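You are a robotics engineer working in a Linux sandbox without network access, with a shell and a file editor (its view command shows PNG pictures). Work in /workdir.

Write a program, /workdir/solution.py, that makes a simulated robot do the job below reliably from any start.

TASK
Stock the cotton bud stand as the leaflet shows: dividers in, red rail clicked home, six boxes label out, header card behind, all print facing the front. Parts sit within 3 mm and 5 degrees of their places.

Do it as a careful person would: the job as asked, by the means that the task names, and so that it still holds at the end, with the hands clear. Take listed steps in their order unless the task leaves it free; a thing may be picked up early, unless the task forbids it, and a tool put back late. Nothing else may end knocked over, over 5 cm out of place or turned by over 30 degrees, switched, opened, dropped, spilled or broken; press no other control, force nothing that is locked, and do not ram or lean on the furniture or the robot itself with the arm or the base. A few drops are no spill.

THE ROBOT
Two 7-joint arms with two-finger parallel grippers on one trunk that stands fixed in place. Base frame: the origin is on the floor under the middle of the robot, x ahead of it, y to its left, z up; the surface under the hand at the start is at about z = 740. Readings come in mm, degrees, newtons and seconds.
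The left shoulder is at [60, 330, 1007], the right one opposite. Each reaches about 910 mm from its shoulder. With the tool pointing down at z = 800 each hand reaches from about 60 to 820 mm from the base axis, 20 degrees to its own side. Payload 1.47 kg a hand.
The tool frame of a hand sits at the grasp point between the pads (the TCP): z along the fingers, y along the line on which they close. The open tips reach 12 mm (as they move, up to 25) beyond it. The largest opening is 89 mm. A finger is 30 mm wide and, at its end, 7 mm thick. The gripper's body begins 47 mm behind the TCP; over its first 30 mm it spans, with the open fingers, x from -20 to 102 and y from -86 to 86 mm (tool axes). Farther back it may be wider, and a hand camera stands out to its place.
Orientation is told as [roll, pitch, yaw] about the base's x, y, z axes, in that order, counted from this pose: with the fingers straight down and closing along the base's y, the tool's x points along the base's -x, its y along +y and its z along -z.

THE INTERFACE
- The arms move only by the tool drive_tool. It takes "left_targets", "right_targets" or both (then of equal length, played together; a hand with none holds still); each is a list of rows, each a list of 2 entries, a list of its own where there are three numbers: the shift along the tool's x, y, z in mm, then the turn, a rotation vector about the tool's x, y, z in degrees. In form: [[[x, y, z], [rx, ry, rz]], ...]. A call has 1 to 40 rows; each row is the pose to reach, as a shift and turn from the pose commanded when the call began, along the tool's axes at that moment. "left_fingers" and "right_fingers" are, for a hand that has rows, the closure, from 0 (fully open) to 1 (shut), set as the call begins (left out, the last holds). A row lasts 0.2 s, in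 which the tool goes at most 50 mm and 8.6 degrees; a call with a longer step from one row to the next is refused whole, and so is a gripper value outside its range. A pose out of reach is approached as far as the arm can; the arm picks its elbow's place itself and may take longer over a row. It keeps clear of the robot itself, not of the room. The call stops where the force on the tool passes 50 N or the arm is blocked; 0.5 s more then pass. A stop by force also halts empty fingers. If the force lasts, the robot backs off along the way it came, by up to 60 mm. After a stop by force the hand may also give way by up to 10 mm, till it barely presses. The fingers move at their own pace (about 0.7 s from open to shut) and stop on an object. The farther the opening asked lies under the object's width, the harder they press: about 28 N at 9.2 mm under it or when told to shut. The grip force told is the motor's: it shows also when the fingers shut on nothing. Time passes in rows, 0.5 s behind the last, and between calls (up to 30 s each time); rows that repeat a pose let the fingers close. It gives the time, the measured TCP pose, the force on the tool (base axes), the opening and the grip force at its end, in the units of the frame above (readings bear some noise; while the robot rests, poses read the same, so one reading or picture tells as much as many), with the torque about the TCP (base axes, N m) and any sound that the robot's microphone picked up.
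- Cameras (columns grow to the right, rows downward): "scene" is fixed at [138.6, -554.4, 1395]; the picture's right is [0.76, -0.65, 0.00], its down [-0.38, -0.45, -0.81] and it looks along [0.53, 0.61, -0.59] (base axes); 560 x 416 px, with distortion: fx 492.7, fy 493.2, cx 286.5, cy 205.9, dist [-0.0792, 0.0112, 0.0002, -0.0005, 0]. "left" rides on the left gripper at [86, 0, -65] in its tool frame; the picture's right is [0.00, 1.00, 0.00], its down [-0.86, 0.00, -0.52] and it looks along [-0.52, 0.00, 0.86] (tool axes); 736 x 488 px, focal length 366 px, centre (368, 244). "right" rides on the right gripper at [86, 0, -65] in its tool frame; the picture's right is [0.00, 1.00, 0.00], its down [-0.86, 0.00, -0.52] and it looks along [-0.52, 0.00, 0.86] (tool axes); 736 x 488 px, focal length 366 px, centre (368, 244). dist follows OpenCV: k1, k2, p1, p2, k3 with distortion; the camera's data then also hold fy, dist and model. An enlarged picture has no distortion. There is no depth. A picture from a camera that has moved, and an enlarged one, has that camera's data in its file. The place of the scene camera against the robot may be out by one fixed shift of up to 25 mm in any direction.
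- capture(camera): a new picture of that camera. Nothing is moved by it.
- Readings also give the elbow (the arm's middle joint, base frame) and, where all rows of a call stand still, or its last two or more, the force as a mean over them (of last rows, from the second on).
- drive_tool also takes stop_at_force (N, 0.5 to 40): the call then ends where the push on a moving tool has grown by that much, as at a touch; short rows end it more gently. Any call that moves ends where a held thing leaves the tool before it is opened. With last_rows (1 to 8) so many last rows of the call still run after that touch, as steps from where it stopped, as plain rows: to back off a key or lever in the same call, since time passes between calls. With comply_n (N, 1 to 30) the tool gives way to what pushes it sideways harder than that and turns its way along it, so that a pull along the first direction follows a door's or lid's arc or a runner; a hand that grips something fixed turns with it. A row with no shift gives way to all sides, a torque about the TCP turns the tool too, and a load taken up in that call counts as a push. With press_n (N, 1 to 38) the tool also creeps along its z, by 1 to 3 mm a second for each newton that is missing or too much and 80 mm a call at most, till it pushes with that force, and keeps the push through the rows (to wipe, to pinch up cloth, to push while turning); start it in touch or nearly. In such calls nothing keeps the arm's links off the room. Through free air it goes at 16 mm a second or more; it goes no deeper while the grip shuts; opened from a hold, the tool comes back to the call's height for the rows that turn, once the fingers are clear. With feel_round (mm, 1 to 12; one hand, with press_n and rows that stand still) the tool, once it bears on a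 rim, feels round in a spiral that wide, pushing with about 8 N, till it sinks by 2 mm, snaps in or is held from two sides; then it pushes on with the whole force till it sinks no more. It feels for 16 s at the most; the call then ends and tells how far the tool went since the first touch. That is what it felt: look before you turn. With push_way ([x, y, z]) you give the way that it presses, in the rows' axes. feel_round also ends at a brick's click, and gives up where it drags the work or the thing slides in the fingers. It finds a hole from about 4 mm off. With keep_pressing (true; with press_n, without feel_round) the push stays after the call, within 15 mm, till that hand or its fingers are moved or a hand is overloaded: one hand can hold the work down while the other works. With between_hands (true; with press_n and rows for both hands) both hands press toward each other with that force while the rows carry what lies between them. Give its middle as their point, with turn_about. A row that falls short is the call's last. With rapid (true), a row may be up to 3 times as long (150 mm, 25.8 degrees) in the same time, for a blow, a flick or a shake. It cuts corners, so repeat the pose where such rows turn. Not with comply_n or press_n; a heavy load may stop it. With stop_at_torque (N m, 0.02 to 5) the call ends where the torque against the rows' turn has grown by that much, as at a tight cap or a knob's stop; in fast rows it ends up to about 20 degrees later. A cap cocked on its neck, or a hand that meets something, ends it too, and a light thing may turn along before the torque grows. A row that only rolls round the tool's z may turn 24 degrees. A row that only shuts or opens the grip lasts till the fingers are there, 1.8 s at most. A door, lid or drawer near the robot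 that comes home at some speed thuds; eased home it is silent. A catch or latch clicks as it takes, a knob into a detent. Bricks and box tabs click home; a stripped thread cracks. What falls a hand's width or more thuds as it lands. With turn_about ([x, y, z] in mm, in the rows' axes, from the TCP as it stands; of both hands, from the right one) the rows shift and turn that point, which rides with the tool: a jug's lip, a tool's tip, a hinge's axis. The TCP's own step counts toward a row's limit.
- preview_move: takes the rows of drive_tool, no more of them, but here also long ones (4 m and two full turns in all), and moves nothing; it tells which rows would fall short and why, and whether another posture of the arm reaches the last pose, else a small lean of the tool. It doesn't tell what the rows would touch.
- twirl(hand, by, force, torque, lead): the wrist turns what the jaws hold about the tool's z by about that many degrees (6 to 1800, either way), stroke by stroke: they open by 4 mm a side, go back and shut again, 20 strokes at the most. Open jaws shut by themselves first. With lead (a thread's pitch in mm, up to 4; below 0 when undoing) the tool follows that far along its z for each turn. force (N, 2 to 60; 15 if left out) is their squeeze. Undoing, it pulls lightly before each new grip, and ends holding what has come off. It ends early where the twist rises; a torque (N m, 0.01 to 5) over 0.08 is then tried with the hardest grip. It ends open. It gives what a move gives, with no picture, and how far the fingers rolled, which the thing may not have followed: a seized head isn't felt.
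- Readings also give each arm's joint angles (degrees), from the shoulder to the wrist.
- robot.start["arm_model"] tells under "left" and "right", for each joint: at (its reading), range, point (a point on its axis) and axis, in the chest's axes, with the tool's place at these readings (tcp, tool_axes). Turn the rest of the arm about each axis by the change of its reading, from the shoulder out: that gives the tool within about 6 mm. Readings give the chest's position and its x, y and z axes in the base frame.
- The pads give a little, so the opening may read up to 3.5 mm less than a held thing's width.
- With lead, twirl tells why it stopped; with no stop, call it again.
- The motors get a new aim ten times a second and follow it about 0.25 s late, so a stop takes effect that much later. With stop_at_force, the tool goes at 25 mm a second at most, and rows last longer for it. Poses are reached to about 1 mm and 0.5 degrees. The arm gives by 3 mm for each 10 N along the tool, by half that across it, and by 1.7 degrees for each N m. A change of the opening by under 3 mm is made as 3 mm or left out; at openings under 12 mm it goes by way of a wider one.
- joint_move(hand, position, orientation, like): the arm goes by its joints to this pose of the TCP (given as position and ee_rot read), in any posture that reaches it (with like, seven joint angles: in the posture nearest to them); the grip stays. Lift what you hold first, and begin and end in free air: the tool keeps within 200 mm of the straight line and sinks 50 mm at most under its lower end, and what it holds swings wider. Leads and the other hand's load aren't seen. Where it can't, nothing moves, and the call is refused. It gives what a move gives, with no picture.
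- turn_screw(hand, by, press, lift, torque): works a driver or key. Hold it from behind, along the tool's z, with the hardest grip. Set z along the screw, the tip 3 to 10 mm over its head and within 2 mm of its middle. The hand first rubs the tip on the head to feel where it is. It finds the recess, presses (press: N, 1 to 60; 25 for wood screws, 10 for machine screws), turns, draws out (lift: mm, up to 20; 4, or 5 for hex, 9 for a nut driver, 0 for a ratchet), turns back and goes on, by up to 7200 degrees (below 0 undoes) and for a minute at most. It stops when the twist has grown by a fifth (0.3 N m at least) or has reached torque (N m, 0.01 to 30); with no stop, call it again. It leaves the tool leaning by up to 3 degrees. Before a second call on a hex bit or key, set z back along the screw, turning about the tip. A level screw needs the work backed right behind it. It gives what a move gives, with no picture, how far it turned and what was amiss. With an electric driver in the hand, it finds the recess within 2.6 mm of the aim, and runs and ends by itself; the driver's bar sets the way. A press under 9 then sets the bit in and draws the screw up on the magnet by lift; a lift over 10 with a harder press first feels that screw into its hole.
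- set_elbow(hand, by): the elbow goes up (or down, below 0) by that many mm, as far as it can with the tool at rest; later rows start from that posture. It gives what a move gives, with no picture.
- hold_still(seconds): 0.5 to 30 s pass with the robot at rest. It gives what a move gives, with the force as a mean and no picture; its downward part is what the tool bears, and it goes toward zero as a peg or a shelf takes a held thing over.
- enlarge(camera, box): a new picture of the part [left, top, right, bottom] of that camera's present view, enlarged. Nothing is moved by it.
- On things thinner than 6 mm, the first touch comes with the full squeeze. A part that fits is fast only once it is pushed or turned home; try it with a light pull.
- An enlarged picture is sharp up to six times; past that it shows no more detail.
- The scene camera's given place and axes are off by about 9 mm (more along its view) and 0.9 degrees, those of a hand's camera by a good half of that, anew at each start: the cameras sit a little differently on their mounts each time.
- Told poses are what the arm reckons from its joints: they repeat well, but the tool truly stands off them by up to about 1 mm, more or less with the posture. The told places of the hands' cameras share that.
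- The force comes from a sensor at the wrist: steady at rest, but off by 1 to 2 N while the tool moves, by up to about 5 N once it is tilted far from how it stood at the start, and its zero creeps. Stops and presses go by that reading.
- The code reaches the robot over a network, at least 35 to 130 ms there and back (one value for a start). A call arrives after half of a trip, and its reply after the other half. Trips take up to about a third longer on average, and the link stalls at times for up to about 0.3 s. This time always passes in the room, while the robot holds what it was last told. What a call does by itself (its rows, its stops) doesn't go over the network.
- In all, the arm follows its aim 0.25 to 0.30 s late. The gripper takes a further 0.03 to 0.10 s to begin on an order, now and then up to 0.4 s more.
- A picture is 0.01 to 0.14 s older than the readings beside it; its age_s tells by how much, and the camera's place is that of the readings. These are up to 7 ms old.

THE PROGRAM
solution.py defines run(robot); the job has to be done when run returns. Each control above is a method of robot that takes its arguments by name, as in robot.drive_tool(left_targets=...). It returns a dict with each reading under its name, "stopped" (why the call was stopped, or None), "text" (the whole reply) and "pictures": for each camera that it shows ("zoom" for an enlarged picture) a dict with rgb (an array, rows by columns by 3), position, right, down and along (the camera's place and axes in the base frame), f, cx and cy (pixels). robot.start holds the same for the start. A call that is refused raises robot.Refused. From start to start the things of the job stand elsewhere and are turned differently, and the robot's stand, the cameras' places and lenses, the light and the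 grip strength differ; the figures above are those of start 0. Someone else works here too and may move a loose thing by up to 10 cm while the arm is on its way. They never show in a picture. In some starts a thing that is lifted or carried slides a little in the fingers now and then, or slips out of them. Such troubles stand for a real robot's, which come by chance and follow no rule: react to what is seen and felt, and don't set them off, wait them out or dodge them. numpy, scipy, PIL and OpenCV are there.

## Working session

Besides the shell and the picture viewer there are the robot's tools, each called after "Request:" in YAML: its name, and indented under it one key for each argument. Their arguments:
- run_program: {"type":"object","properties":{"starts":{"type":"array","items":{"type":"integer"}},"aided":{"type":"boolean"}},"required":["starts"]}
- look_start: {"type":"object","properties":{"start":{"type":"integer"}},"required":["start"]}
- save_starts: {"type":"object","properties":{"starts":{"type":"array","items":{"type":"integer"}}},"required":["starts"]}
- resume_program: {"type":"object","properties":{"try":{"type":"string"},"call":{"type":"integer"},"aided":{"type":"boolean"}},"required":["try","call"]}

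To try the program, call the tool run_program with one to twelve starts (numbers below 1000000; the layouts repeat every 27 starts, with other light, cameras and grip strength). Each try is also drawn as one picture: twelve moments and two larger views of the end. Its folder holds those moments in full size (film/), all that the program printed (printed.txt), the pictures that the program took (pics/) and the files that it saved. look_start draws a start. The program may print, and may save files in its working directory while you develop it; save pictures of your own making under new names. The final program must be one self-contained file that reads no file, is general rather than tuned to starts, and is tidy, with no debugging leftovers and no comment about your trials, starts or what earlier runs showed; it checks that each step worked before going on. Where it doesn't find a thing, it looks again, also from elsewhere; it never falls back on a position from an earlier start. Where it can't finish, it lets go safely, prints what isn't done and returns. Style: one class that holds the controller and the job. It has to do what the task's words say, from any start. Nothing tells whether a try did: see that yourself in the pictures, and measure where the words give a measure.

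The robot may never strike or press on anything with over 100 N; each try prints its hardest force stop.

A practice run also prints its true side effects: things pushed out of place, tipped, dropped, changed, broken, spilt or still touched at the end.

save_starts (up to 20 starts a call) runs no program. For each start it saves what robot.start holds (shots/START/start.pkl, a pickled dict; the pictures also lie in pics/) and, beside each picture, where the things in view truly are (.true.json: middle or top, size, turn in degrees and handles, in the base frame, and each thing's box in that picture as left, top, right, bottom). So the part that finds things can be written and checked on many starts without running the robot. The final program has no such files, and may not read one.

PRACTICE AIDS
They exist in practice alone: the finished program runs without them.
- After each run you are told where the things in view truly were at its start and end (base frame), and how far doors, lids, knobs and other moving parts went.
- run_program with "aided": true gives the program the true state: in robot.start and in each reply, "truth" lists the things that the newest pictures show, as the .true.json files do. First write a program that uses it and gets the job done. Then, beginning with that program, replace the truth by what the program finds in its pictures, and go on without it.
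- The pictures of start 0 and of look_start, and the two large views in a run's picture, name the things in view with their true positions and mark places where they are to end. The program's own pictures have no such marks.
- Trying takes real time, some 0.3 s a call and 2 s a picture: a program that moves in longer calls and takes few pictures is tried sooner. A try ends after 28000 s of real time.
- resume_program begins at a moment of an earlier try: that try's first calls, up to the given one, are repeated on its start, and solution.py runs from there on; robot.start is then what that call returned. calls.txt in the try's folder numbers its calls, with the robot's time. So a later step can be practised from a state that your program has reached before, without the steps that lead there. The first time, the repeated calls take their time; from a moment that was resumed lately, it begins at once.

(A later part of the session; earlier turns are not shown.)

```bash
cd /workdir && cat src/f_hands.py
```

```text
    # ---- Taking and putting ----

    def grab(self, plan):
        """Goes to a part, makes sure of where it and its neighbours are, and closes the fingers on it."""
        hand, part, grasp = plan.hand, plan.part, plan.grasp
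        self.note('plan', part.name, hand, plan.cost, grasp.depth, grasp.width, to_step(grasp.tool))
        (self.go_home if part.astray else self.watch)(OTHER[hand])
        self.fingers(hand, plan.take.opening)
        self.travel(hand, plan.take.tools[0], plan.take.posture)
        self.settle()
        views = [self.picture(hand)]
        copies = self.refine(self.group(part), views)
        self.note('close look', *copies)
        if copies[0].score < (0.42 if part.rest else 0.55):
            part.lost = True
            raise RuntimeError(f'the {part.name} is not where it was')
        self.believe(copies, part)
        for other in self.things.values():
            if other.kind == 'box' and other is not part and self.setbacks < 3:
                copy = moved(other)
                self.fit([copy], views, (4, 2, 2))
                if copy.count > 90 and copy.score < 0.3:
                    other.lost = True
                    raise RuntimeError(f'the {other.name} is not where it was')
        take = self.plan_take(hand, part, grasp, self.approaches(part, plan.anyhow), self.obstacles(hand, part.name), room=1.0)
        if take is None:
            raise RuntimeError(f'the way to the {part.name} is not free')
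        self.move(hand, take.tools[0], pace=8, opening=take.opening)
        self.pinch(hand, part, grasp, take)
        return take

    def believe(self, copies, part):
        """Takes over what a look at a part has shown; of the parts beside it, only a clear change."""
        for copy in copies:
            thing = self.things[copy.name]
            beside = thing.rest and thing is not part
            if copy.score > 0.55 and (not beside or np.linalg.norm(centre(copy) - centre(thing)) > 5):
                thing.pose = copy.pose

    def pinch(self, hand, part, grasp, take):
        """Goes in from before a part and closes the fingers on it; comes back out where that fails."""
        before, tool = take.tools[:2]
        if grasp.depth < 6:
            longer = fingertip(grasp.width) - fingertip(take.opening)
            there = (self.drive(hand, tool @ shift(z=-8), pace=4, touch=4)
                     and not self.drive(hand, tool @ shift(z=longer + 4), pace=0.6, touch=3))
            there = there and carry(inv(tool), self.tool(hand)[:3, 3])[2] > longer - 2
            self.drive(hand, self.aimed[hand] @ shift(z=-longer - 0.5), pace=2)
        else:
            there = self.drive(hand, tool, pace=4, touch=4)
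        if there and self.close_on(hand, part, grasp, take.way.lean):
            return
        part.missed += (grasp.tool[:3, 3],)
        self.fingers(hand, take.opening)
        self.drive(hand, before, pace=6, touch=8)
        raise RuntimeError(f'the fingers did not close on the {part.name}')

    def close_on(self, hand, part, grasp, lean=0):
        """Closes the fingers, gently on a box; tells whether they hold the part.

        A box that is met askew may stay so or come straight; the width held tells which.
        """
        skews = np.radians(np.linspace(0, abs(lean), 6))
        widths = grasp.width * (np.cos(skews) + 1 / np.cos(skews)) / 2 + grasp.depth * np.tan(skews)
        for opening in np.arange(widths[-1] - 4, grasp.width - 8, -3.5) if part.kind == 'box' else [0]:
            self.fingers(hand, opening)
            if self.state[hand + '_grip_force'] > 11:
                break
        width = self.state[hand + '_grip_width']
        wedge = part.kind == 'divider' and grasp.width > 4
        if not max(2, grasp.width - 3 - 8 * wedge) < width < widths[-1] + 3 + 3 * wedge:
            return False
        skew = turn(X, np.sign(lean) * np.degrees(np.interp(width, widths, skews)), 60 * Z)
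        self.held = Record(hand=hand, part=part, grasp=Record(**dict(vars(grasp), tool=skew @ grasp.tool)))
        return True

    def lift(self, plan):
        take = self.grab(plan)
        plan.part.rest = None
        self.move(plan.hand, take.tools[2], pace=5, touch=15 if plan.part.astray else None)

    def let_go(self, held, opening):
        if self.held is held:
            self.held = None
        self.fingers(held.hand, opening)
        self.move(held.hand, self.aimed[held.hand] @ shift(z=-held.grasp.depth - 14), pace=5)

    def way_for_held(self, ways):
        """How the part, as it is held now, can go along one of these ways; or None."""
        held = self.held
        return self.way_for(held.hand, held.part.kind, held.grasp, ways, self.obstacles(held.hand, arm=False), 1)

    def set_down(self, put=None):
        """Sets the held part down on the table, as planned if it is still held so."""
        hand, part = self.held.hand, self.held.part
        put = (put and self.way_for_held([put.way])) or self.way_for_held(self.spots(part))
        if put is None:
            raise RuntimeError(f'there is no room to set the {part.name} down')
        self.travel(hand, put.tools[0], put.posture)
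        self.drive(hand, shift(z=-6) @ put.tools[1], pace=2, touch=4)
        self.lay(part, put.way.poses[-1])
        self.let_go(self.held, put.opening)

    def card_in_rest(self):
        own = carry(inv(self.things['card rest'].pose), centre(self.things['card']))
        return abs(own[0]) < 65 and abs(own[1] - REST_SLOT) < 10 and own[2] > 90

    def slide_card(self):
        """Uncovers the divider beside the card: the card goes along its slot and up onto the slot's end."""
        card = self.things['card']

        def poses():
            rest = self.things['card rest'].pose
            slot = rest @ shift(y=carry(inv(rest), card.pose[:3, 3])[1]) @ turn(Z, 180 * (rest[0, 0] < 0))
            start = inv(slot) @ upright(card.pose)
            own = turn(Z, 180 * (start[0, 0] < 0))
            tilted = turn(Y, -np.degrees(np.arctan2(24, 93))) @ shift(100) @ own
            return [slot @ step for step in (shift(z=8) @ start, shift(start[0, 3] - 96, 0, 14) @ tilted,
                                             shift(10, 0, 14) @ tilted, shift(10, 0, 6.8) @ tilted)]

        plan = self.plan('left', card, [Record(poses=poses(), cost=0)], routed=False)
        if plan is None:
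            raise RuntimeError('the card is out of reach')
        self.grab(plan)
        *steps, last = poses()
        rise = 0
        for pose, pace in zip(steps, (3, 3, 5)):
            while not self.drive('left', shift(z=rise) @ pose @ plan.grasp.tool, pace, touch=4) and rise < 12:
                self.drive('left', shift(z=4) @ self.aimed['left'], pace=2)
                rise += 4
        self.drive('left', last @ plan.grasp.tool, pace=1.5, touch=3)
        self.let_go(self.held, 18)
        card.pose, card.slack = last, card.slack + (0, 0, 1.5, 0, 2, 0)
        self.settle()
        views = [self.picture('left'), self.picture('right', carry(last, card.model.corners))]
        seen, = self.refine([card], views[1:], 24, 8, last @ turn(X, 90))
        self.note('slid', seen, to_step(inv(last) @ seen.pose))
        if seen.score > 0.55 and gap(seen.pose, last)[0] > 5:
            card.pose = seen.pose
        self.believe(self.refine(self.group(card), views[:1], 4, 2), card)

    def sight_stand(self, hand, focus=()):
        """Finds the stand as this hand reckons; gives its view, and the other hand's made to agree."""
        self.settle()
        stand = self.things['stand']
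        views = [self.picture(hand), self.picture(OTHER[hand], np.vstack([carry(stand.pose, stand.model.corners), *focus]))]
        for span in (14, 110):
            whole, = self.refine([stand], views, span, span / 4)
            agreed = self.fit([whole], views, (5, 3, 2, 2), [FIXED, LOOSE])
            self.note('stand', span, whole, to_step(inv(views[1].camera) @ agreed[1].camera))
            if whole.score > 0.62:
                bare = moved(whole, model=Record(**dict(vars(SHAPES['stand']), solids=stand.model.solids)))
                agreed = self.fit([bare], agreed, (2, 2), [FIXED, (0.1, 0.02)])
                stand.pose = bare.pose if gap(bare.pose, whole.pose)[0] < 1.5 else whole.pose
                return agreed
        stand.lost = True
        raise RuntimeError('the stand is not where it was')

    def regard(self, views):
        """Finds how the held part sits in the fingers; the first view is the holding hand's."""
        tool, part, grasp = self.tool(self.held.hand), self.held.part, self.held.grasp
        closing = np.abs(grasp.tool[:3, 1])
        loose = moved(part, pivot=grasp.tool[:3, 3], slack=np.r_[5 - 4.7 * closing, 0.2 + 3.8 * closing])
        for span, twist in ((24, 16), (50, 60)):
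            held, = self.refine([loose], views, span, twist, tool @ turn(X, 90))
            self.fit([held], views, (3, 2, 2), [FIXED, (0.3, 0.05)])
            self.note('measured', self.things['stand'], held, to_step(inv(part.pose) @ held.pose))
            if held.score > 0.55:
                part.pose = self.right_way_round(held, views)
                self.held.grasp = Record(**dict(vars(grasp), tool=inv(part.pose) @ tool))
                return
        raise RuntimeError(f'the {part.name} is not to be seen in the hand')

    def measure(self):
        """Finds anew where the stand is and how the held part sits in the fingers."""
        part = self.held.part
        self.regard(self.sight_stand(self.held.hand, [carry(part.pose, part.model.corners)]))

    def way_in(self, slot):
        put = self.way_for_held(self.ways_into(slot))
        if put is None:
            raise RuntimeError(f'the {self.held.part.name} cannot be brought to its place as it is held')
        return put

    def feel(self, hand, tools, across=None):
        """Follows poses till something stops the way down; a stop to the side moves the way over.

        A plate that bears on the rim of its slot is rubbed across it once, so that it drops in.
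        """
        bias = self.aimed[hand] @ inv(tools[0])
        for before, tool in zip(tools, tools[1:]):
            sideways = abs((tool - before)[2, 3]) < 0.5
            if self.drive(hand, bias @ tool, pace=0.6 if sideways else 1.5, touch=4):
                continue
            if sideways:
                bias = shift(*(self.aimed[hand] - bias @ tool)[:2, 3]) @ bias
                continue
            if across is None or (self.tool(hand) - tools[-1])[2, 3] < 10:
                return
            self.note('rub', self.tool(hand)[2, 3] - tools[-1][2, 3])
            self.play(hand, [shift(*across * np.sin(angle) - 1.4 * Z) @ self.aimed[hand]
                             for angle in np.linspace(0, 2 * np.pi, 25)])
            if not self.drive(hand, bias @ tool, pace=1.5, touch=4):
                return

    def insert(self, slot):
        """Brings the held part over its place and feels it in, a little aside if it does not go."""
        hand, part = self.held.hand, self.held.part
        put = self.way_in(slot)
        for _ in range(3):
            self.travel(hand, put.tools[0], put.posture)
            if self.setbacks or self.at_home(OTHER[hand]):
                self.watch(OTHER[hand])
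            self.measure()
            put = self.way_in(slot)
            if gap(self.tool(hand), put.tools[0])[0] < 15:
                break
        for tool in put.tools[:put.way.mouth + 1]:
            self.move(hand, tool, pace=4, touch=5)
        for attempt, aside in enumerate((0, 0, 1, -1, 2, -2)):
            if attempt or slot.kind != 'box':
                self.measure()
                put = self.way_in(slot)
            offset = shift(*put.way.poses[-1][:3, 1] * aside * 0.6)
            mouth, *inside = [offset @ tool for tool in put.tools[put.way.mouth:-1]]
            self.move(hand, mouth, pace=4, touch=8)
            if slot.kind != 'box':
                self.trim(hand, mouth, carry(inv(self.held.grasp.tool), slot.lead))
            across = put.way.poses[-1][:3, 1] * RUB[slot.kind] if slot.kind in RUB else None
            self.feel(hand, [mouth] + inside + [shift(z=-4) @ inside[-1]], across)
            left = self.tool(hand)[2, 3] - inside[-1][2, 3]
            self.note('stopped', left, to_step(inv(self.things['stand'].pose @ slot.place) @ part.pose))
            if left < (3.5 if slot.kind == 'box' else 6):
                break
            self.move(hand, shift(z=mouth[2, 3] - self.tool(hand)[2, 3]) @ self.aimed[hand], pace=4)
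        else:
            raise RuntimeError(f'the {part.name} does not go in')
        if slot.kind == 'rail':
            self.click_home(hand)
        self.lay(part, self.things['stand'].pose @ slot.place)
        slot.part = part
        self.let_go(self.held, put.opening)
        if not self.admit(slot, self.sight_stand(hand, [carry(part.pose, part.model.corners)])):
            raise RuntimeError(f'the {part.name} does not sit in its place')

    def click_home(self, hand):
        """Presses the held rail down ever harder, till a light pull no longer lifts it."""
        for force in (18, 28, 40):
            self.drive(hand, shift(z=-25) @ self.aimed[hand], pace=1, touch=force)
            if not self.drive(hand, shift(z=4) @ self.aimed[hand], pace=0.5, touch=3):
                return
        raise RuntimeError('the rail does not click home')

    def card_stretch(self, stand):
        """How far the left arm has to reach, at best, to put the card into a stand that stands so."""
        tools = np.array([grasp.tool for grasp in grasps('card') if grasp.depth > 25 and grasp.tool[2, 3] > 165
                          and grasp.tool[2, 2] < -0.7 and abs(grasp.tool[0, 3]) < 70])
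        poses = self.ways_into(self.slots[-1], stand)[0].poses
        return np.max([self.stretch('left', pose @ tools) for pose in poses], axis=0).min()

    def draw_stand(self):
        """Pulls the left end of a stand nearer, behind its rail, till the card's slot is within reach."""
        stand = self.things['stand']
        first = stand.pose
        for _ in range(3):
            if self.card_stretch(stand.pose) < WRIST_REACH - 11:
                return
            around = joined([(thing.model, thing.pose) for thing in self.things.values() if thing is not stand])
            poses = [stand.pose]
            while (self.card_stretch(poses[-1]) > WRIST_REACH - 16 and gap(poses[-1], first)[0] < 38
                   and clearance(SHAPES['stand'], poses[-1:], around) > 6):
                poses.append(poses[-1] @ turn(Z, 0.5, 208 * X))
            if len(poses) < 3:
                return
            self.watch('right')
            self.fingers('left', 0)
            around = self.obstacles('left')
            for spin in (180, 0):
                hook = shift(-135, GROOVE_Y + 19, LOW_FLOOR + 29) @ turn(Z, spin) @ frame(*TOOL_DOWN, 0 * X)
                above = shift(z=30) @ stand.pose @ hook
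                posture = self.posture_for('left', [above, stand.pose @ hook, poses[-1] @ hook], around)
                if posture is not None:
                    break
            else:
                raise RuntimeError('the stand is out of reach')
            self.travel('left', above, posture)
            self.sight_stand('left')
            if gap(stand.pose, poses[0])[0] > 4:
                continue
            self.move('left', poses[0] @ hook, pace=4, touch=4)
            self.play('left', [pose @ shift(y=-3) @ hook for pose in poses], touch=25)
            self.note('pulled', len(poses), self.force('left'))
            stand.pose = poses[-1]
            self.drive('left', shift(*3 * stand.pose[:3, 1]) @ self.tool('left'), pace=3)
            self.move('left', shift(z=40) @ self.aimed['left'], pace=8)
            self.sight_stand('left')
```

```bash
cd /workdir && cat src/g_mending.py src/h_job.py
```

```text
    # ---- Finding what was moved or fell ----

    def lay(self, part, pose):
        """Notes where a part was let go or found, away from its rest."""
        standing = part.kind == 'box' and pose[2, 2] > 0.998 and abs(pose[2, 3] - TABLE) < 3
        vars(part).update(vars(self.thing(part.kind, pose, part.name)))
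        if not standing:
            vars(part).update(astray=True, pivot=part.model.middle, slack=FREE)

    def back_off(self):
        """Lets things come to rest, and raises a hand that is down among them."""
        self.settle(1.5)
        for hand in HANDS:
            mover, around = self.traveller(hand).bulk, self.obstacles(hand)
            if self.tool(hand)[2, 3] < TABLE + 230:
                for way in (60 * Z, -40 * self.tool(hand)[:3, 2]):
                    tools = between(self.aimed[hand], shift(*way) @ self.tool(hand), 10, 5)
                    if clearance(mover, tools, around) > min(clearance(mover, [self.tool(hand)], around) - 1.5, 3):
                        self.play(hand, tools, touch=8)
                        break

    def circle(self, target, round_):
        """Views of a place from all sides that the nearer free hand gets to."""
        hand = 'left' if target[1] > self.things['stand'].pose[1, 3] - 60 else 'right'
        hand = OTHER[hand] if self.holds(hand) else hand
        self.watch(OTHER[hand])
        self.fingers(hand, FULL_OPENING)
        views = []
        for bearing, out in ((-110, 200), (-50, 210), (10, 230), (65, 210), (125, 170), (0, 20)):
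            eye = target + carry(turn(Z, -SIDE[hand] * (bearing + 25 * round_)), (-out, 0, 350 - out / 3))
            with suppress(RuntimeError):
                views.append(self.look(hand, target, eye + 70 * (round_ % 2) * Z, 180))
        if len(views) < 3:
            raise RuntimeError(f'the {hand} camera has too few places to look from')
        return views

    def review(self, views):
        """Follows the things that have moved a little; gives those that no longer show where they were."""
        missed = []
        for thing in self.things.values():
            if thing.lost or thing.kind == 'leaflet' or self.held and self.held.part is thing:
                continue
            seen = moved(thing)
            self.fit([seen], views)
            if seen.count > 200:
                if seen.score < 0.65:
                    seen, = self.refine([thing], views, 20, 9)
                if seen.score > 0.6:
                    thing.pose = seen.pose
                else:
                    missed.append(thing)
        return missed

    def fits_in(self, group):
        """Whether things, as found, stay out of all the others; the stand has slots and so is let be."""
        names = [thing.name for thing in group]
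        others = [other for other in self.things.values() if not other.lost and other.name not in names]
        return all(distance(centre(thing), solids_of(others)) > 0 and clearance(thing.model, [thing.pose], joined(
            [(other.model, other.pose) for other in others if other.kind != 'stand'])) > -4 for thing in group)

    def find_slid(self, thing, views):
        """Looks for a thing, with its rest, standing nearby on the table; tells whether it is there."""
        base = levelled(thing.pose)
        x, y = base[:2, 3]
        if thing.kind == 'box':
            group, yaws = [self.thing('box', name=thing.name)], np.arange(0, 360, 10)
        else:
            group = [moved(each, inv(base)) for each in self.group(thing)]
            yaws = np.degrees(np.arctan2(base[1, 0], base[0, 0])) + np.arange(-30, 31, 3)
        for copies in self.search(group, views, ((x - 150, x + 150), (y - 150, y + 150)), yaws):
            self.note('slid?', *copies)
            if (min(copy.score for copy in copies) > 0.68 and self.fits_in(copies)
                    and self.right_way_round(copies[0], views)[2, 2] > 0):
                for copy in self.seat(copies, views):
                    vars(self.things[copy.name]).update(vars(copy), lost=False, sought=0)
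                return True
        return False

    @staticmethod
    def segments(view):
        """The straight edges in a view, each as the pixels of its ends."""
        red, green, _ = cv2.split(view.image)
        detector = cv2.createLineSegmentDetector(cv2.LSD_REFINE_STD, 0.8, 0.8, 1.2)
        found = [detector.detect(np.clip(channel, 0, 255).astype(np.uint8))[0]
                 for channel in (190 * np.sqrt(view.image.mean(2)), 128 + 80 * (red - green))]
        ends = np.vstack([each for each in found if each is not None]).reshape(-1, 2, 2) + 0.125
        return ends[np.linalg.norm(ends[:, 1] - ends[:, 0], axis=1) > 16]

    @staticmethod
    def crossings(views, segments):
        """The stretches of line over the table that a segment of one view and one of another would share."""
        eyes = [view.camera[:3, 3] for view in views]
        rays = [np.dstack([(ends - view.centre) / view.f, np.ones((len(ends), 2))]) @ view.camera[:3, :3].T
                for view, ends in zip(views, segments)]
        planes, found = [unit(np.cross(ray[:, 0], ray[:, 1])) for ray in rays], []
        for i, j in combinations(range(len(views)), 2):
            a, b = np.nonzero(np.abs(planes[i] @ planes[j].T) < 0.94)
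            along, ends = unit(np.cross(planes[i][a], planes[j][b]))[:, None], []
            for own, other, ray, plane in ((i, j, rays[i][a], planes[j][b]), (j, i, rays[j][b], planes[i][a])):
                depth = (plane @ (eyes[other] - eyes[own]))[:, None] / ((ray * plane[:, None]).sum(2) + 1e-9)
                ends.append(eyes[own] + ray * depth[..., None])
            spans = np.sort(((ends - ends[0][:, :1]) * along).sum(3), axis=2)
            shared = np.column_stack([spans[..., 0].max(0), spans[..., 1].min(0)])
            lines = ends[0][:, :1] + shared[..., None] * along
            found.append(lines[(np.diff(shared)[:, 0] > np.maximum(14, 0.3 * np.ptp(spans, axis=(0, 2))))
                               & (np.abs(lines - (600, 0, TABLE + 116)) < (420, 750, 115)).all((1, 2))])
        return np.vstack(found)

    def strokes(self, views):
        """The straight edges in space that three views or more agree on and no known thing explains."""
        segments = [self.segments(view) for view in views]
        lines = self.crossings(views, segments)
        nearest, agreement = np.zeros((2, len(lines), len(views)))
        for (k, ends), first in product(enumerate(segments), range(0, len(lines), 1000)):
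            some, along = slice(first, first + 1000), ends[:, 1] - ends[:, 0]
            pixels = np.float32(self.project(views[k], lines[some])[0].transpose(1, 0, 2))
            u, v = (pixels @ np.float32(axis.T) - np.float32((ends[:, 0] * axis).sum(1))
                    for axis in (unit(along), unit(along[:, ::-1] * (-1, 1))))
            overlap = np.minimum(u.max(0), np.linalg.norm(along, axis=1)) - np.maximum(u.min(0), 0)
            match = np.clip(2 * overlap / (np.abs(u[0] - u[1]) + 1), 0, 1) / (1 + (v ** 2).sum(0) ** 2 / 9)
            nearest[some, k], agreement[some, k] = match.argmax(1), match.max(1)
        worth = (agreement.sum(1) - 2) * np.linalg.norm(lines[:, 1] - lines[:, 0], axis=1) ** 0.25
        solids, used, chosen = self.screens([]), set(), []
        for i in np.argsort(-worth)[:(agreement.sum(1) > 2.6).sum()]:
            own = {(k, nearest[i, k]) for k in np.nonzero(agreement[i] > 0.45)[0]} - used
            if len(own) > 2:
                used |= own
                if np.median(distance(np.linspace(*lines[i], 7), solids)) > 2.2:
                    chosen.append(i)
        return lines[chosen]

    @staticmethod
    def angles(lines):
        """For each two lines at an angle: a frame where they pass, and their angle, gap and extents from there."""
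        frames, measures = [], []
        for (p, p_end), (q, q_end) in product(lines, lines):
            a, b = unit(p_end - p), unit(q_end - q)
            if abs(a @ b) < 0.87:
                normal = unit(np.cross(a, b))
                s, t, apart = np.linalg.solve(np.column_stack([a, -b, normal]), q - p)
                frames.append(frame(a, np.cross(normal, a), normal, p + s * a + apart / 2 * normal))
                measures.append((np.degrees(np.arccos(a @ b)), apart, s, t, (p_end - p) @ a - s, (q_end - q) @ b - t))
        return np.reshape(frames, (-1, 4, 4)), np.reshape(measures, (-1, 6))

    def guesses(self, model, lines):
        """The poses in which two edges of a shape cover two of these lines, those first that cover more."""
        frames, measures = self.angles(np.vstack([model.lines, model.lines[:, ::-1]]))
        poses = [frames[:0]]
        for seen, measure in zip(*self.angles(lines[:110])):
            spare = measures - measure
            poses.append(seen @ inv(frames[(np.abs(spare[:, :2]) < (4, 2.5)).all(1) & (spare[:, 2:] > -7).all(1)]))
        poses = np.concatenate(poses)
        poses = poses[(poses[:, 2, :3] @ model.corners.T).min(1) + poses[:, 2, 3] > TABLE - 4]
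        if not len(poses):
            return poses
        rounded = np.c_[poses[:, :3] @ (*model.middle, 1) / 4, poses[:, :3, :2].reshape(-1, 6) * 12].round()
        poses = poses[np.unique(rounded, axis=0, return_index=True)[1]]
        seen, own = (np.vstack([np.linspace(a, b, int(np.linalg.norm(b - a) / step) + 2) for a, b in each])
                     for each, step in ((lines, 5), (model.lines, 12)))
        misses = KDTree(seen).query([carry(pose, own) for pose in poses], distance_upper_bound=4)[0]
        return poses[np.argsort(-np.clip(4.5 - misses, 0, 2).sum(1))]

    def find_fallen(self, thing, views):
        """Looks for a thing that may lie or lean anyhow; tells whether it is there."""
        model, solids, rated, found = thing.model, self.screens([]), [], []
        core = model.middle + 0.85 * (model.rims[::3] - model.middle)
        free = (pose for pose in self.guesses(model, self.strokes(views))
                if distance(carry(pose, core), solids).min() > -8)
        for pose in islice(free, 250):
            guess = moved(thing, pose=pose, pivot=model.middle, slack=FREE)
            rated.append((self.scan([guess], views, shift(*centre(guess)), np.zeros((1, 2)), [0], 0, solids), guess))
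        for _, guess in sorted(rated, key=lambda each: -each[0][0][0]):
            if len(found) < 12 and all(max(gap(guess.pose, other.pose)) > 6 for other in found):
                self.fit([guess], views, (6, 4, 3))
                guess.pose = self.right_way_round(guess, views, 0.1)
                self.fit([guess], views, (4, 3, 2, 2))
                found.append(guess)
        for guess in sorted(found, key=lambda guess: -guess.score * guess.count / (guess.count + 100)):
            self.note('fallen?', guess)
            if guess.score > 0.64 and guess.count > 150 and self.fits_in([guess]):
                self.lay(thing, guess.pose)
                return True
        return False

    def locate(self, thing, views):
        """Finds a lost thing in the views: in its place after all, slid along the table, or fallen."""
        for slot in self.slots:
            if slot.part is thing and self.admit(slot, views):
                return True
        standing = thing.kind == 'box' or not thing.astray
        found = standing and self.find_slid(thing, views) or thing.kind != 'stand' and self.find_fallen(thing, views)
        for slot in self.slots:
            if found and slot.part is thing:
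                slot.part = None
        return found

    def sort_out(self, thing, views):
        """Finds a lost thing and what it may have knocked about; tells whether the thing itself is found."""
        doubtful = [other for other in self.review(views) if other.kind != 'stand']
        for other in doubtful:
            other.lost = True
        found = self.locate(thing, views)
        for other in doubtful:
            other.lost = False
        for other in self.review(views):
            other.lost = True
            self.locate(other, views)
            other.lost = False
        return found

    def find_again(self, thing):
        """Looks for a lost thing, each time from or at another place."""
        around = ((0, 0), (0, 0), (-170, 0), (-40, 190), (-40, -190))[thing.sought % 5]
        views = self.circle(np.r_[centre(thing)[:2] + around, TABLE + 40], thing.sought)
        thing.sought += 1
        if not self.sort_out(thing, views):
            raise RuntimeError(f'the {thing.name} is not to be found')

    # ---- Changing the hold ----

    def meeting(self, grasp):
        """Where both hands can hold the held part, the other one with this grasp: each one's pose and posture."""
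        giver, part = self.held.hand, self.held.part
        grips = {giver: self.held.grasp, OTHER[giver]: grasp}
        left, right = (grips[hand].tool for hand in HANDS)
        facing = Rotation.align_vectors([(0, -1, -0.8), (0, 1, -0.8), Y], [
            unit(left[:3, 2]), unit(right[:3, 2]), (left - right)[:3, 3] / 200 + 1e-3])[0].as_matrix()
        around = self.obstacles(giver, arm=False)
        for pitch, yaw, ahead in product((-30, 0, -60, 30, -85), (0, 25, -25), (480, 400, 560)):
            pose = (shift(ahead, 0, TABLE + 340) @ turn(Z, yaw) @ turn(Y, pitch) @ frame(*facing.T, 0 * X)
                    @ shift(*-(left + right)[:3, 3] / 2))
            tools = {hand: [pose @ grips[hand].tool @ shift(z=-back) for back in (0, 90)] for hand in HANDS}
            if clearance(part.model, [pose], around, 30) < 30:
                continue
            first = self.posture_for(giver, tools[giver], around)
            if first is None:
                continue
            beside = joined([(around, np.eye(4)), (self.limb(giver, first, grips[giver].width), np.eye(4))])
            second = self.posture_for(OTHER[giver], tools[OTHER[giver]][::-1], beside)
            if second is not None:
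                return (tools[giver][0], first), (tools[OTHER[giver]][1], second)
        return None

    def handovers(self, slot):
        """Grasps for the free hand beside the holding one; last come those that only leave the part's top free."""
        held, taker, ways = self.held, OTHER[self.held.hand], self.ways_into(slot)
        giver = joined([(gripper(held.grasp.width + 14), held.grasp.tool)])
        around = self.obstacles(taker, held.part.name, arm=False)
        options = [grasp for grasp in grasps(slot.kind, True)
                   if grasp.width == held.part.model.thickness and grasp.depth > 12]
        tools = np.array([grasp.tool for grasp in options])
        interim = tools[:, 2, 2] > 0.2
        costs = np.where(interim, 50, self.effort(taker, ways[0], tools)) + [grasp.cost for grasp in options]
        for i in np.argsort(costs)[:np.isfinite(costs).sum()]:
            entry = between(tools[i] @ shift(z=-90), tools[i], 15, 5)
            if (clearance(gripper(options[i].width + 20), entry, giver, 18) >= 18
                    and (interim[i] or self.way_for(taker, slot.kind, options[i], ways, around, 3))):
                yield options[i]

    def hand_over(self, slot):
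        """Passes the held plate to the other hand."""
        giver, part, taker = self.held.hand, self.held.part, OTHER[self.held.hand]
        for grasp in islice(self.handovers(slot), 40):
            meeting = self.meeting(grasp)
            if meeting:
                break
        else:
            raise RuntimeError(f'the {part.name} cannot be handed over')
        self.note('hand over', to_step(self.held.grasp.tool), to_step(grasp.tool))
        self.go_home(taker)
        self.fingers(taker, grasp.width + 20)
        self.travel(giver, *meeting[0])
        self.travel(taker, *meeting[1])
        self.settle()
        self.regard([self.picture(giver), self.picture(taker)])
        held, tool = self.held, part.pose @ grasp.tool
        if gap(self.tool(taker), tool @ shift(z=-90))[1] > 30:
            raise RuntimeError(f'the {part.name} is held another way round')
        take = Record(tools=[tool @ shift(z=-90), tool], opening=grasp.width + 20, way=Record(lean=0))
        self.move(taker, take.tools[0], pace=6, touch=6)
        self.pinch(taker, part, grasp, take)
        self.let_go(held, held.grasp.width + 14)
        self.go_home(giver)

    # ---- The job ----

    def sits(self, slot, views):
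        """The pose in the stand of a slot's part if the views show it in its place, print to the front; or None."""
        part, place, foot = slot.part, self.things['stand'].pose @ slot.place, 12 * Z
        slack = (2, 2, 2, 1, 1, 1) if part.kind == 'box' else (2, 0.3, 2, 1, 1, 0.2)
        seen, = self.refine([moved(part, pose=place, pivot=foot, slack=np.array(slack))], views, 1.5, 2,
                            place @ shift(*foot) @ turn(Y, 90))
        self.note('check', seen, to_step(inv(place) @ seen.pose), self.printed(seen, views))
        mm, degrees = gap(place @ shift(z=38), self.right_way_round(seen, views) @ shift(z=38))
        return slot.place @ inv(place) @ seen.pose if seen.score > 0.55 and mm < 3.4 and degrees < 4 else None

    def admit(self, slot, views):
        """Makes a slot's part one with the stand if the views show it in its place; tells whether they do."""
        slot.sits = self.sits(slot, views)
        slot.part.lost = slot.sits is None
        if slot.part.lost:
            self.things[slot.part.name] = slot.part
        else:
            self.things.pop(slot.part.name, None)
        self.restock()
        return not slot.part.lost

    def restock(self):
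        self.things['stand'].model = stocked([(slot.part.model, slot.sits) for slot in self.slots if slot.sits is not None])

    def fetch(self, slot):
        """Picks up a part for a slot, or does what has to come first; a part that went astray goes first."""
        parts = [thing for thing in self.things.values() if thing.kind == slot.kind]
        for some in [[part] for part in parts if part.astray] + [[part for part in parts if not part.astray]]:
            plan = self.choose(some, self.ways_into(slot))
            if plan:
                return self.lift(plan)
            for part in sorted(some, key=lambda part: centre(part)[0]):
                if part.rest == 'card rest' and part.kind == 'divider' and self.card_in_rest():
                    return self.slide_card()
                ways = self.spots(part) if part.kind == 'box' else [Record(poses=[shift(z=120) @ part.pose], cost=0)]
                plan = self.choose([part], ways, 25, anyhow=True)
                if plan:
                    self.lift(plan)
                    return self.set_down(plan.put) if part.kind == 'box' else None
        raise RuntimeError(f'no {slot.kind} can be brought to its place')

    def fill(self, slot):
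        """Gets a part into a slot, changing the hold on it till one serves."""
        if slot is self.slots[3] and not self.held and self.setbacks < 3:
            self.draw_stand()
        for _ in range(7):
            if not self.held:
                self.fetch(slot)
            elif self.held.part.kind == slot.kind and self.way_for_held(self.ways_into(slot)):
                return self.insert(slot)
            elif self.held.part.kind != slot.kind or slot.kind == 'box':
                self.set_down()
            else:
                self.hand_over(slot)
        raise RuntimeError(f'no hold on a {slot.kind} serves')

    def inspect(self):
        """Looks the stocked stand over from both sides; a box or card that is not in its place counts as lost."""
        for hand in HANDS:
            self.watch(hand)
        views = self.sight_stand('left')
        for slot in self.slots[3:]:
            slot.sits = None
            self.restock()
            self.admit(slot, views)
        self.inspected = True

    def advance(self):
        """Does the next step of the job; tells whether the job is done."""
        if not self.surveyed:
            self.take_stock()
            return False
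        for slot in self.slots:
            if slot.part and slot.sits is None:
                slot.part.lost = True
        for thing in list(self.things.values()):
            if thing.lost:
                self.find_again(thing)
        for slot in self.slots:
            if slot.sits is None:
                self.inspected = False
                self.fill(slot)
                return False
        if not self.inspected:
            self.inspect()
            return False
        for hand in HANDS:
            self.go_home(hand)
        return True

    def give_up(self):
        """Sets down what is held, takes the hands clear, and tells what is not done."""
        if self.held:
            with suppress(RuntimeError, self.robot.Refused):
                self.set_down()
        if self.held:
            with suppress(RuntimeError, self.robot.Refused):
                self.drive(self.held.hand, shift(z=-500) @ self.aimed[self.held.hand], pace=5, touch=4)
        if self.held:
            with suppress(RuntimeError, self.robot.Refused):
                self.let_go(self.held, min(self.held.grasp.width + 14, 88))
        for hand in HANDS:
            with suppress(RuntimeError, self.robot.Refused):
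                self.go_home(hand)
        print('Not done:', ', '.join(slot.kind for slot in self.slots if slot.sits is None) or 'the last look')

    def work(self):
        """Does step after step, and tries again after a setback, but not without end."""
        for _ in range(50):
            try:
                if self.setbacks:
                    self.back_off()
                if self.advance():
                    print('The stand is stocked.')
                    return
                self.setbacks = 0
            except (RuntimeError, self.robot.Refused) as trouble:
                print(f'Setback: {trouble}.')
                self.setbacks += 1
                if self.setbacks > 7:
                    break
        self.give_up()

    def note(self, *things):
        pass


def run(robot):
    Stocker(robot).work()
```

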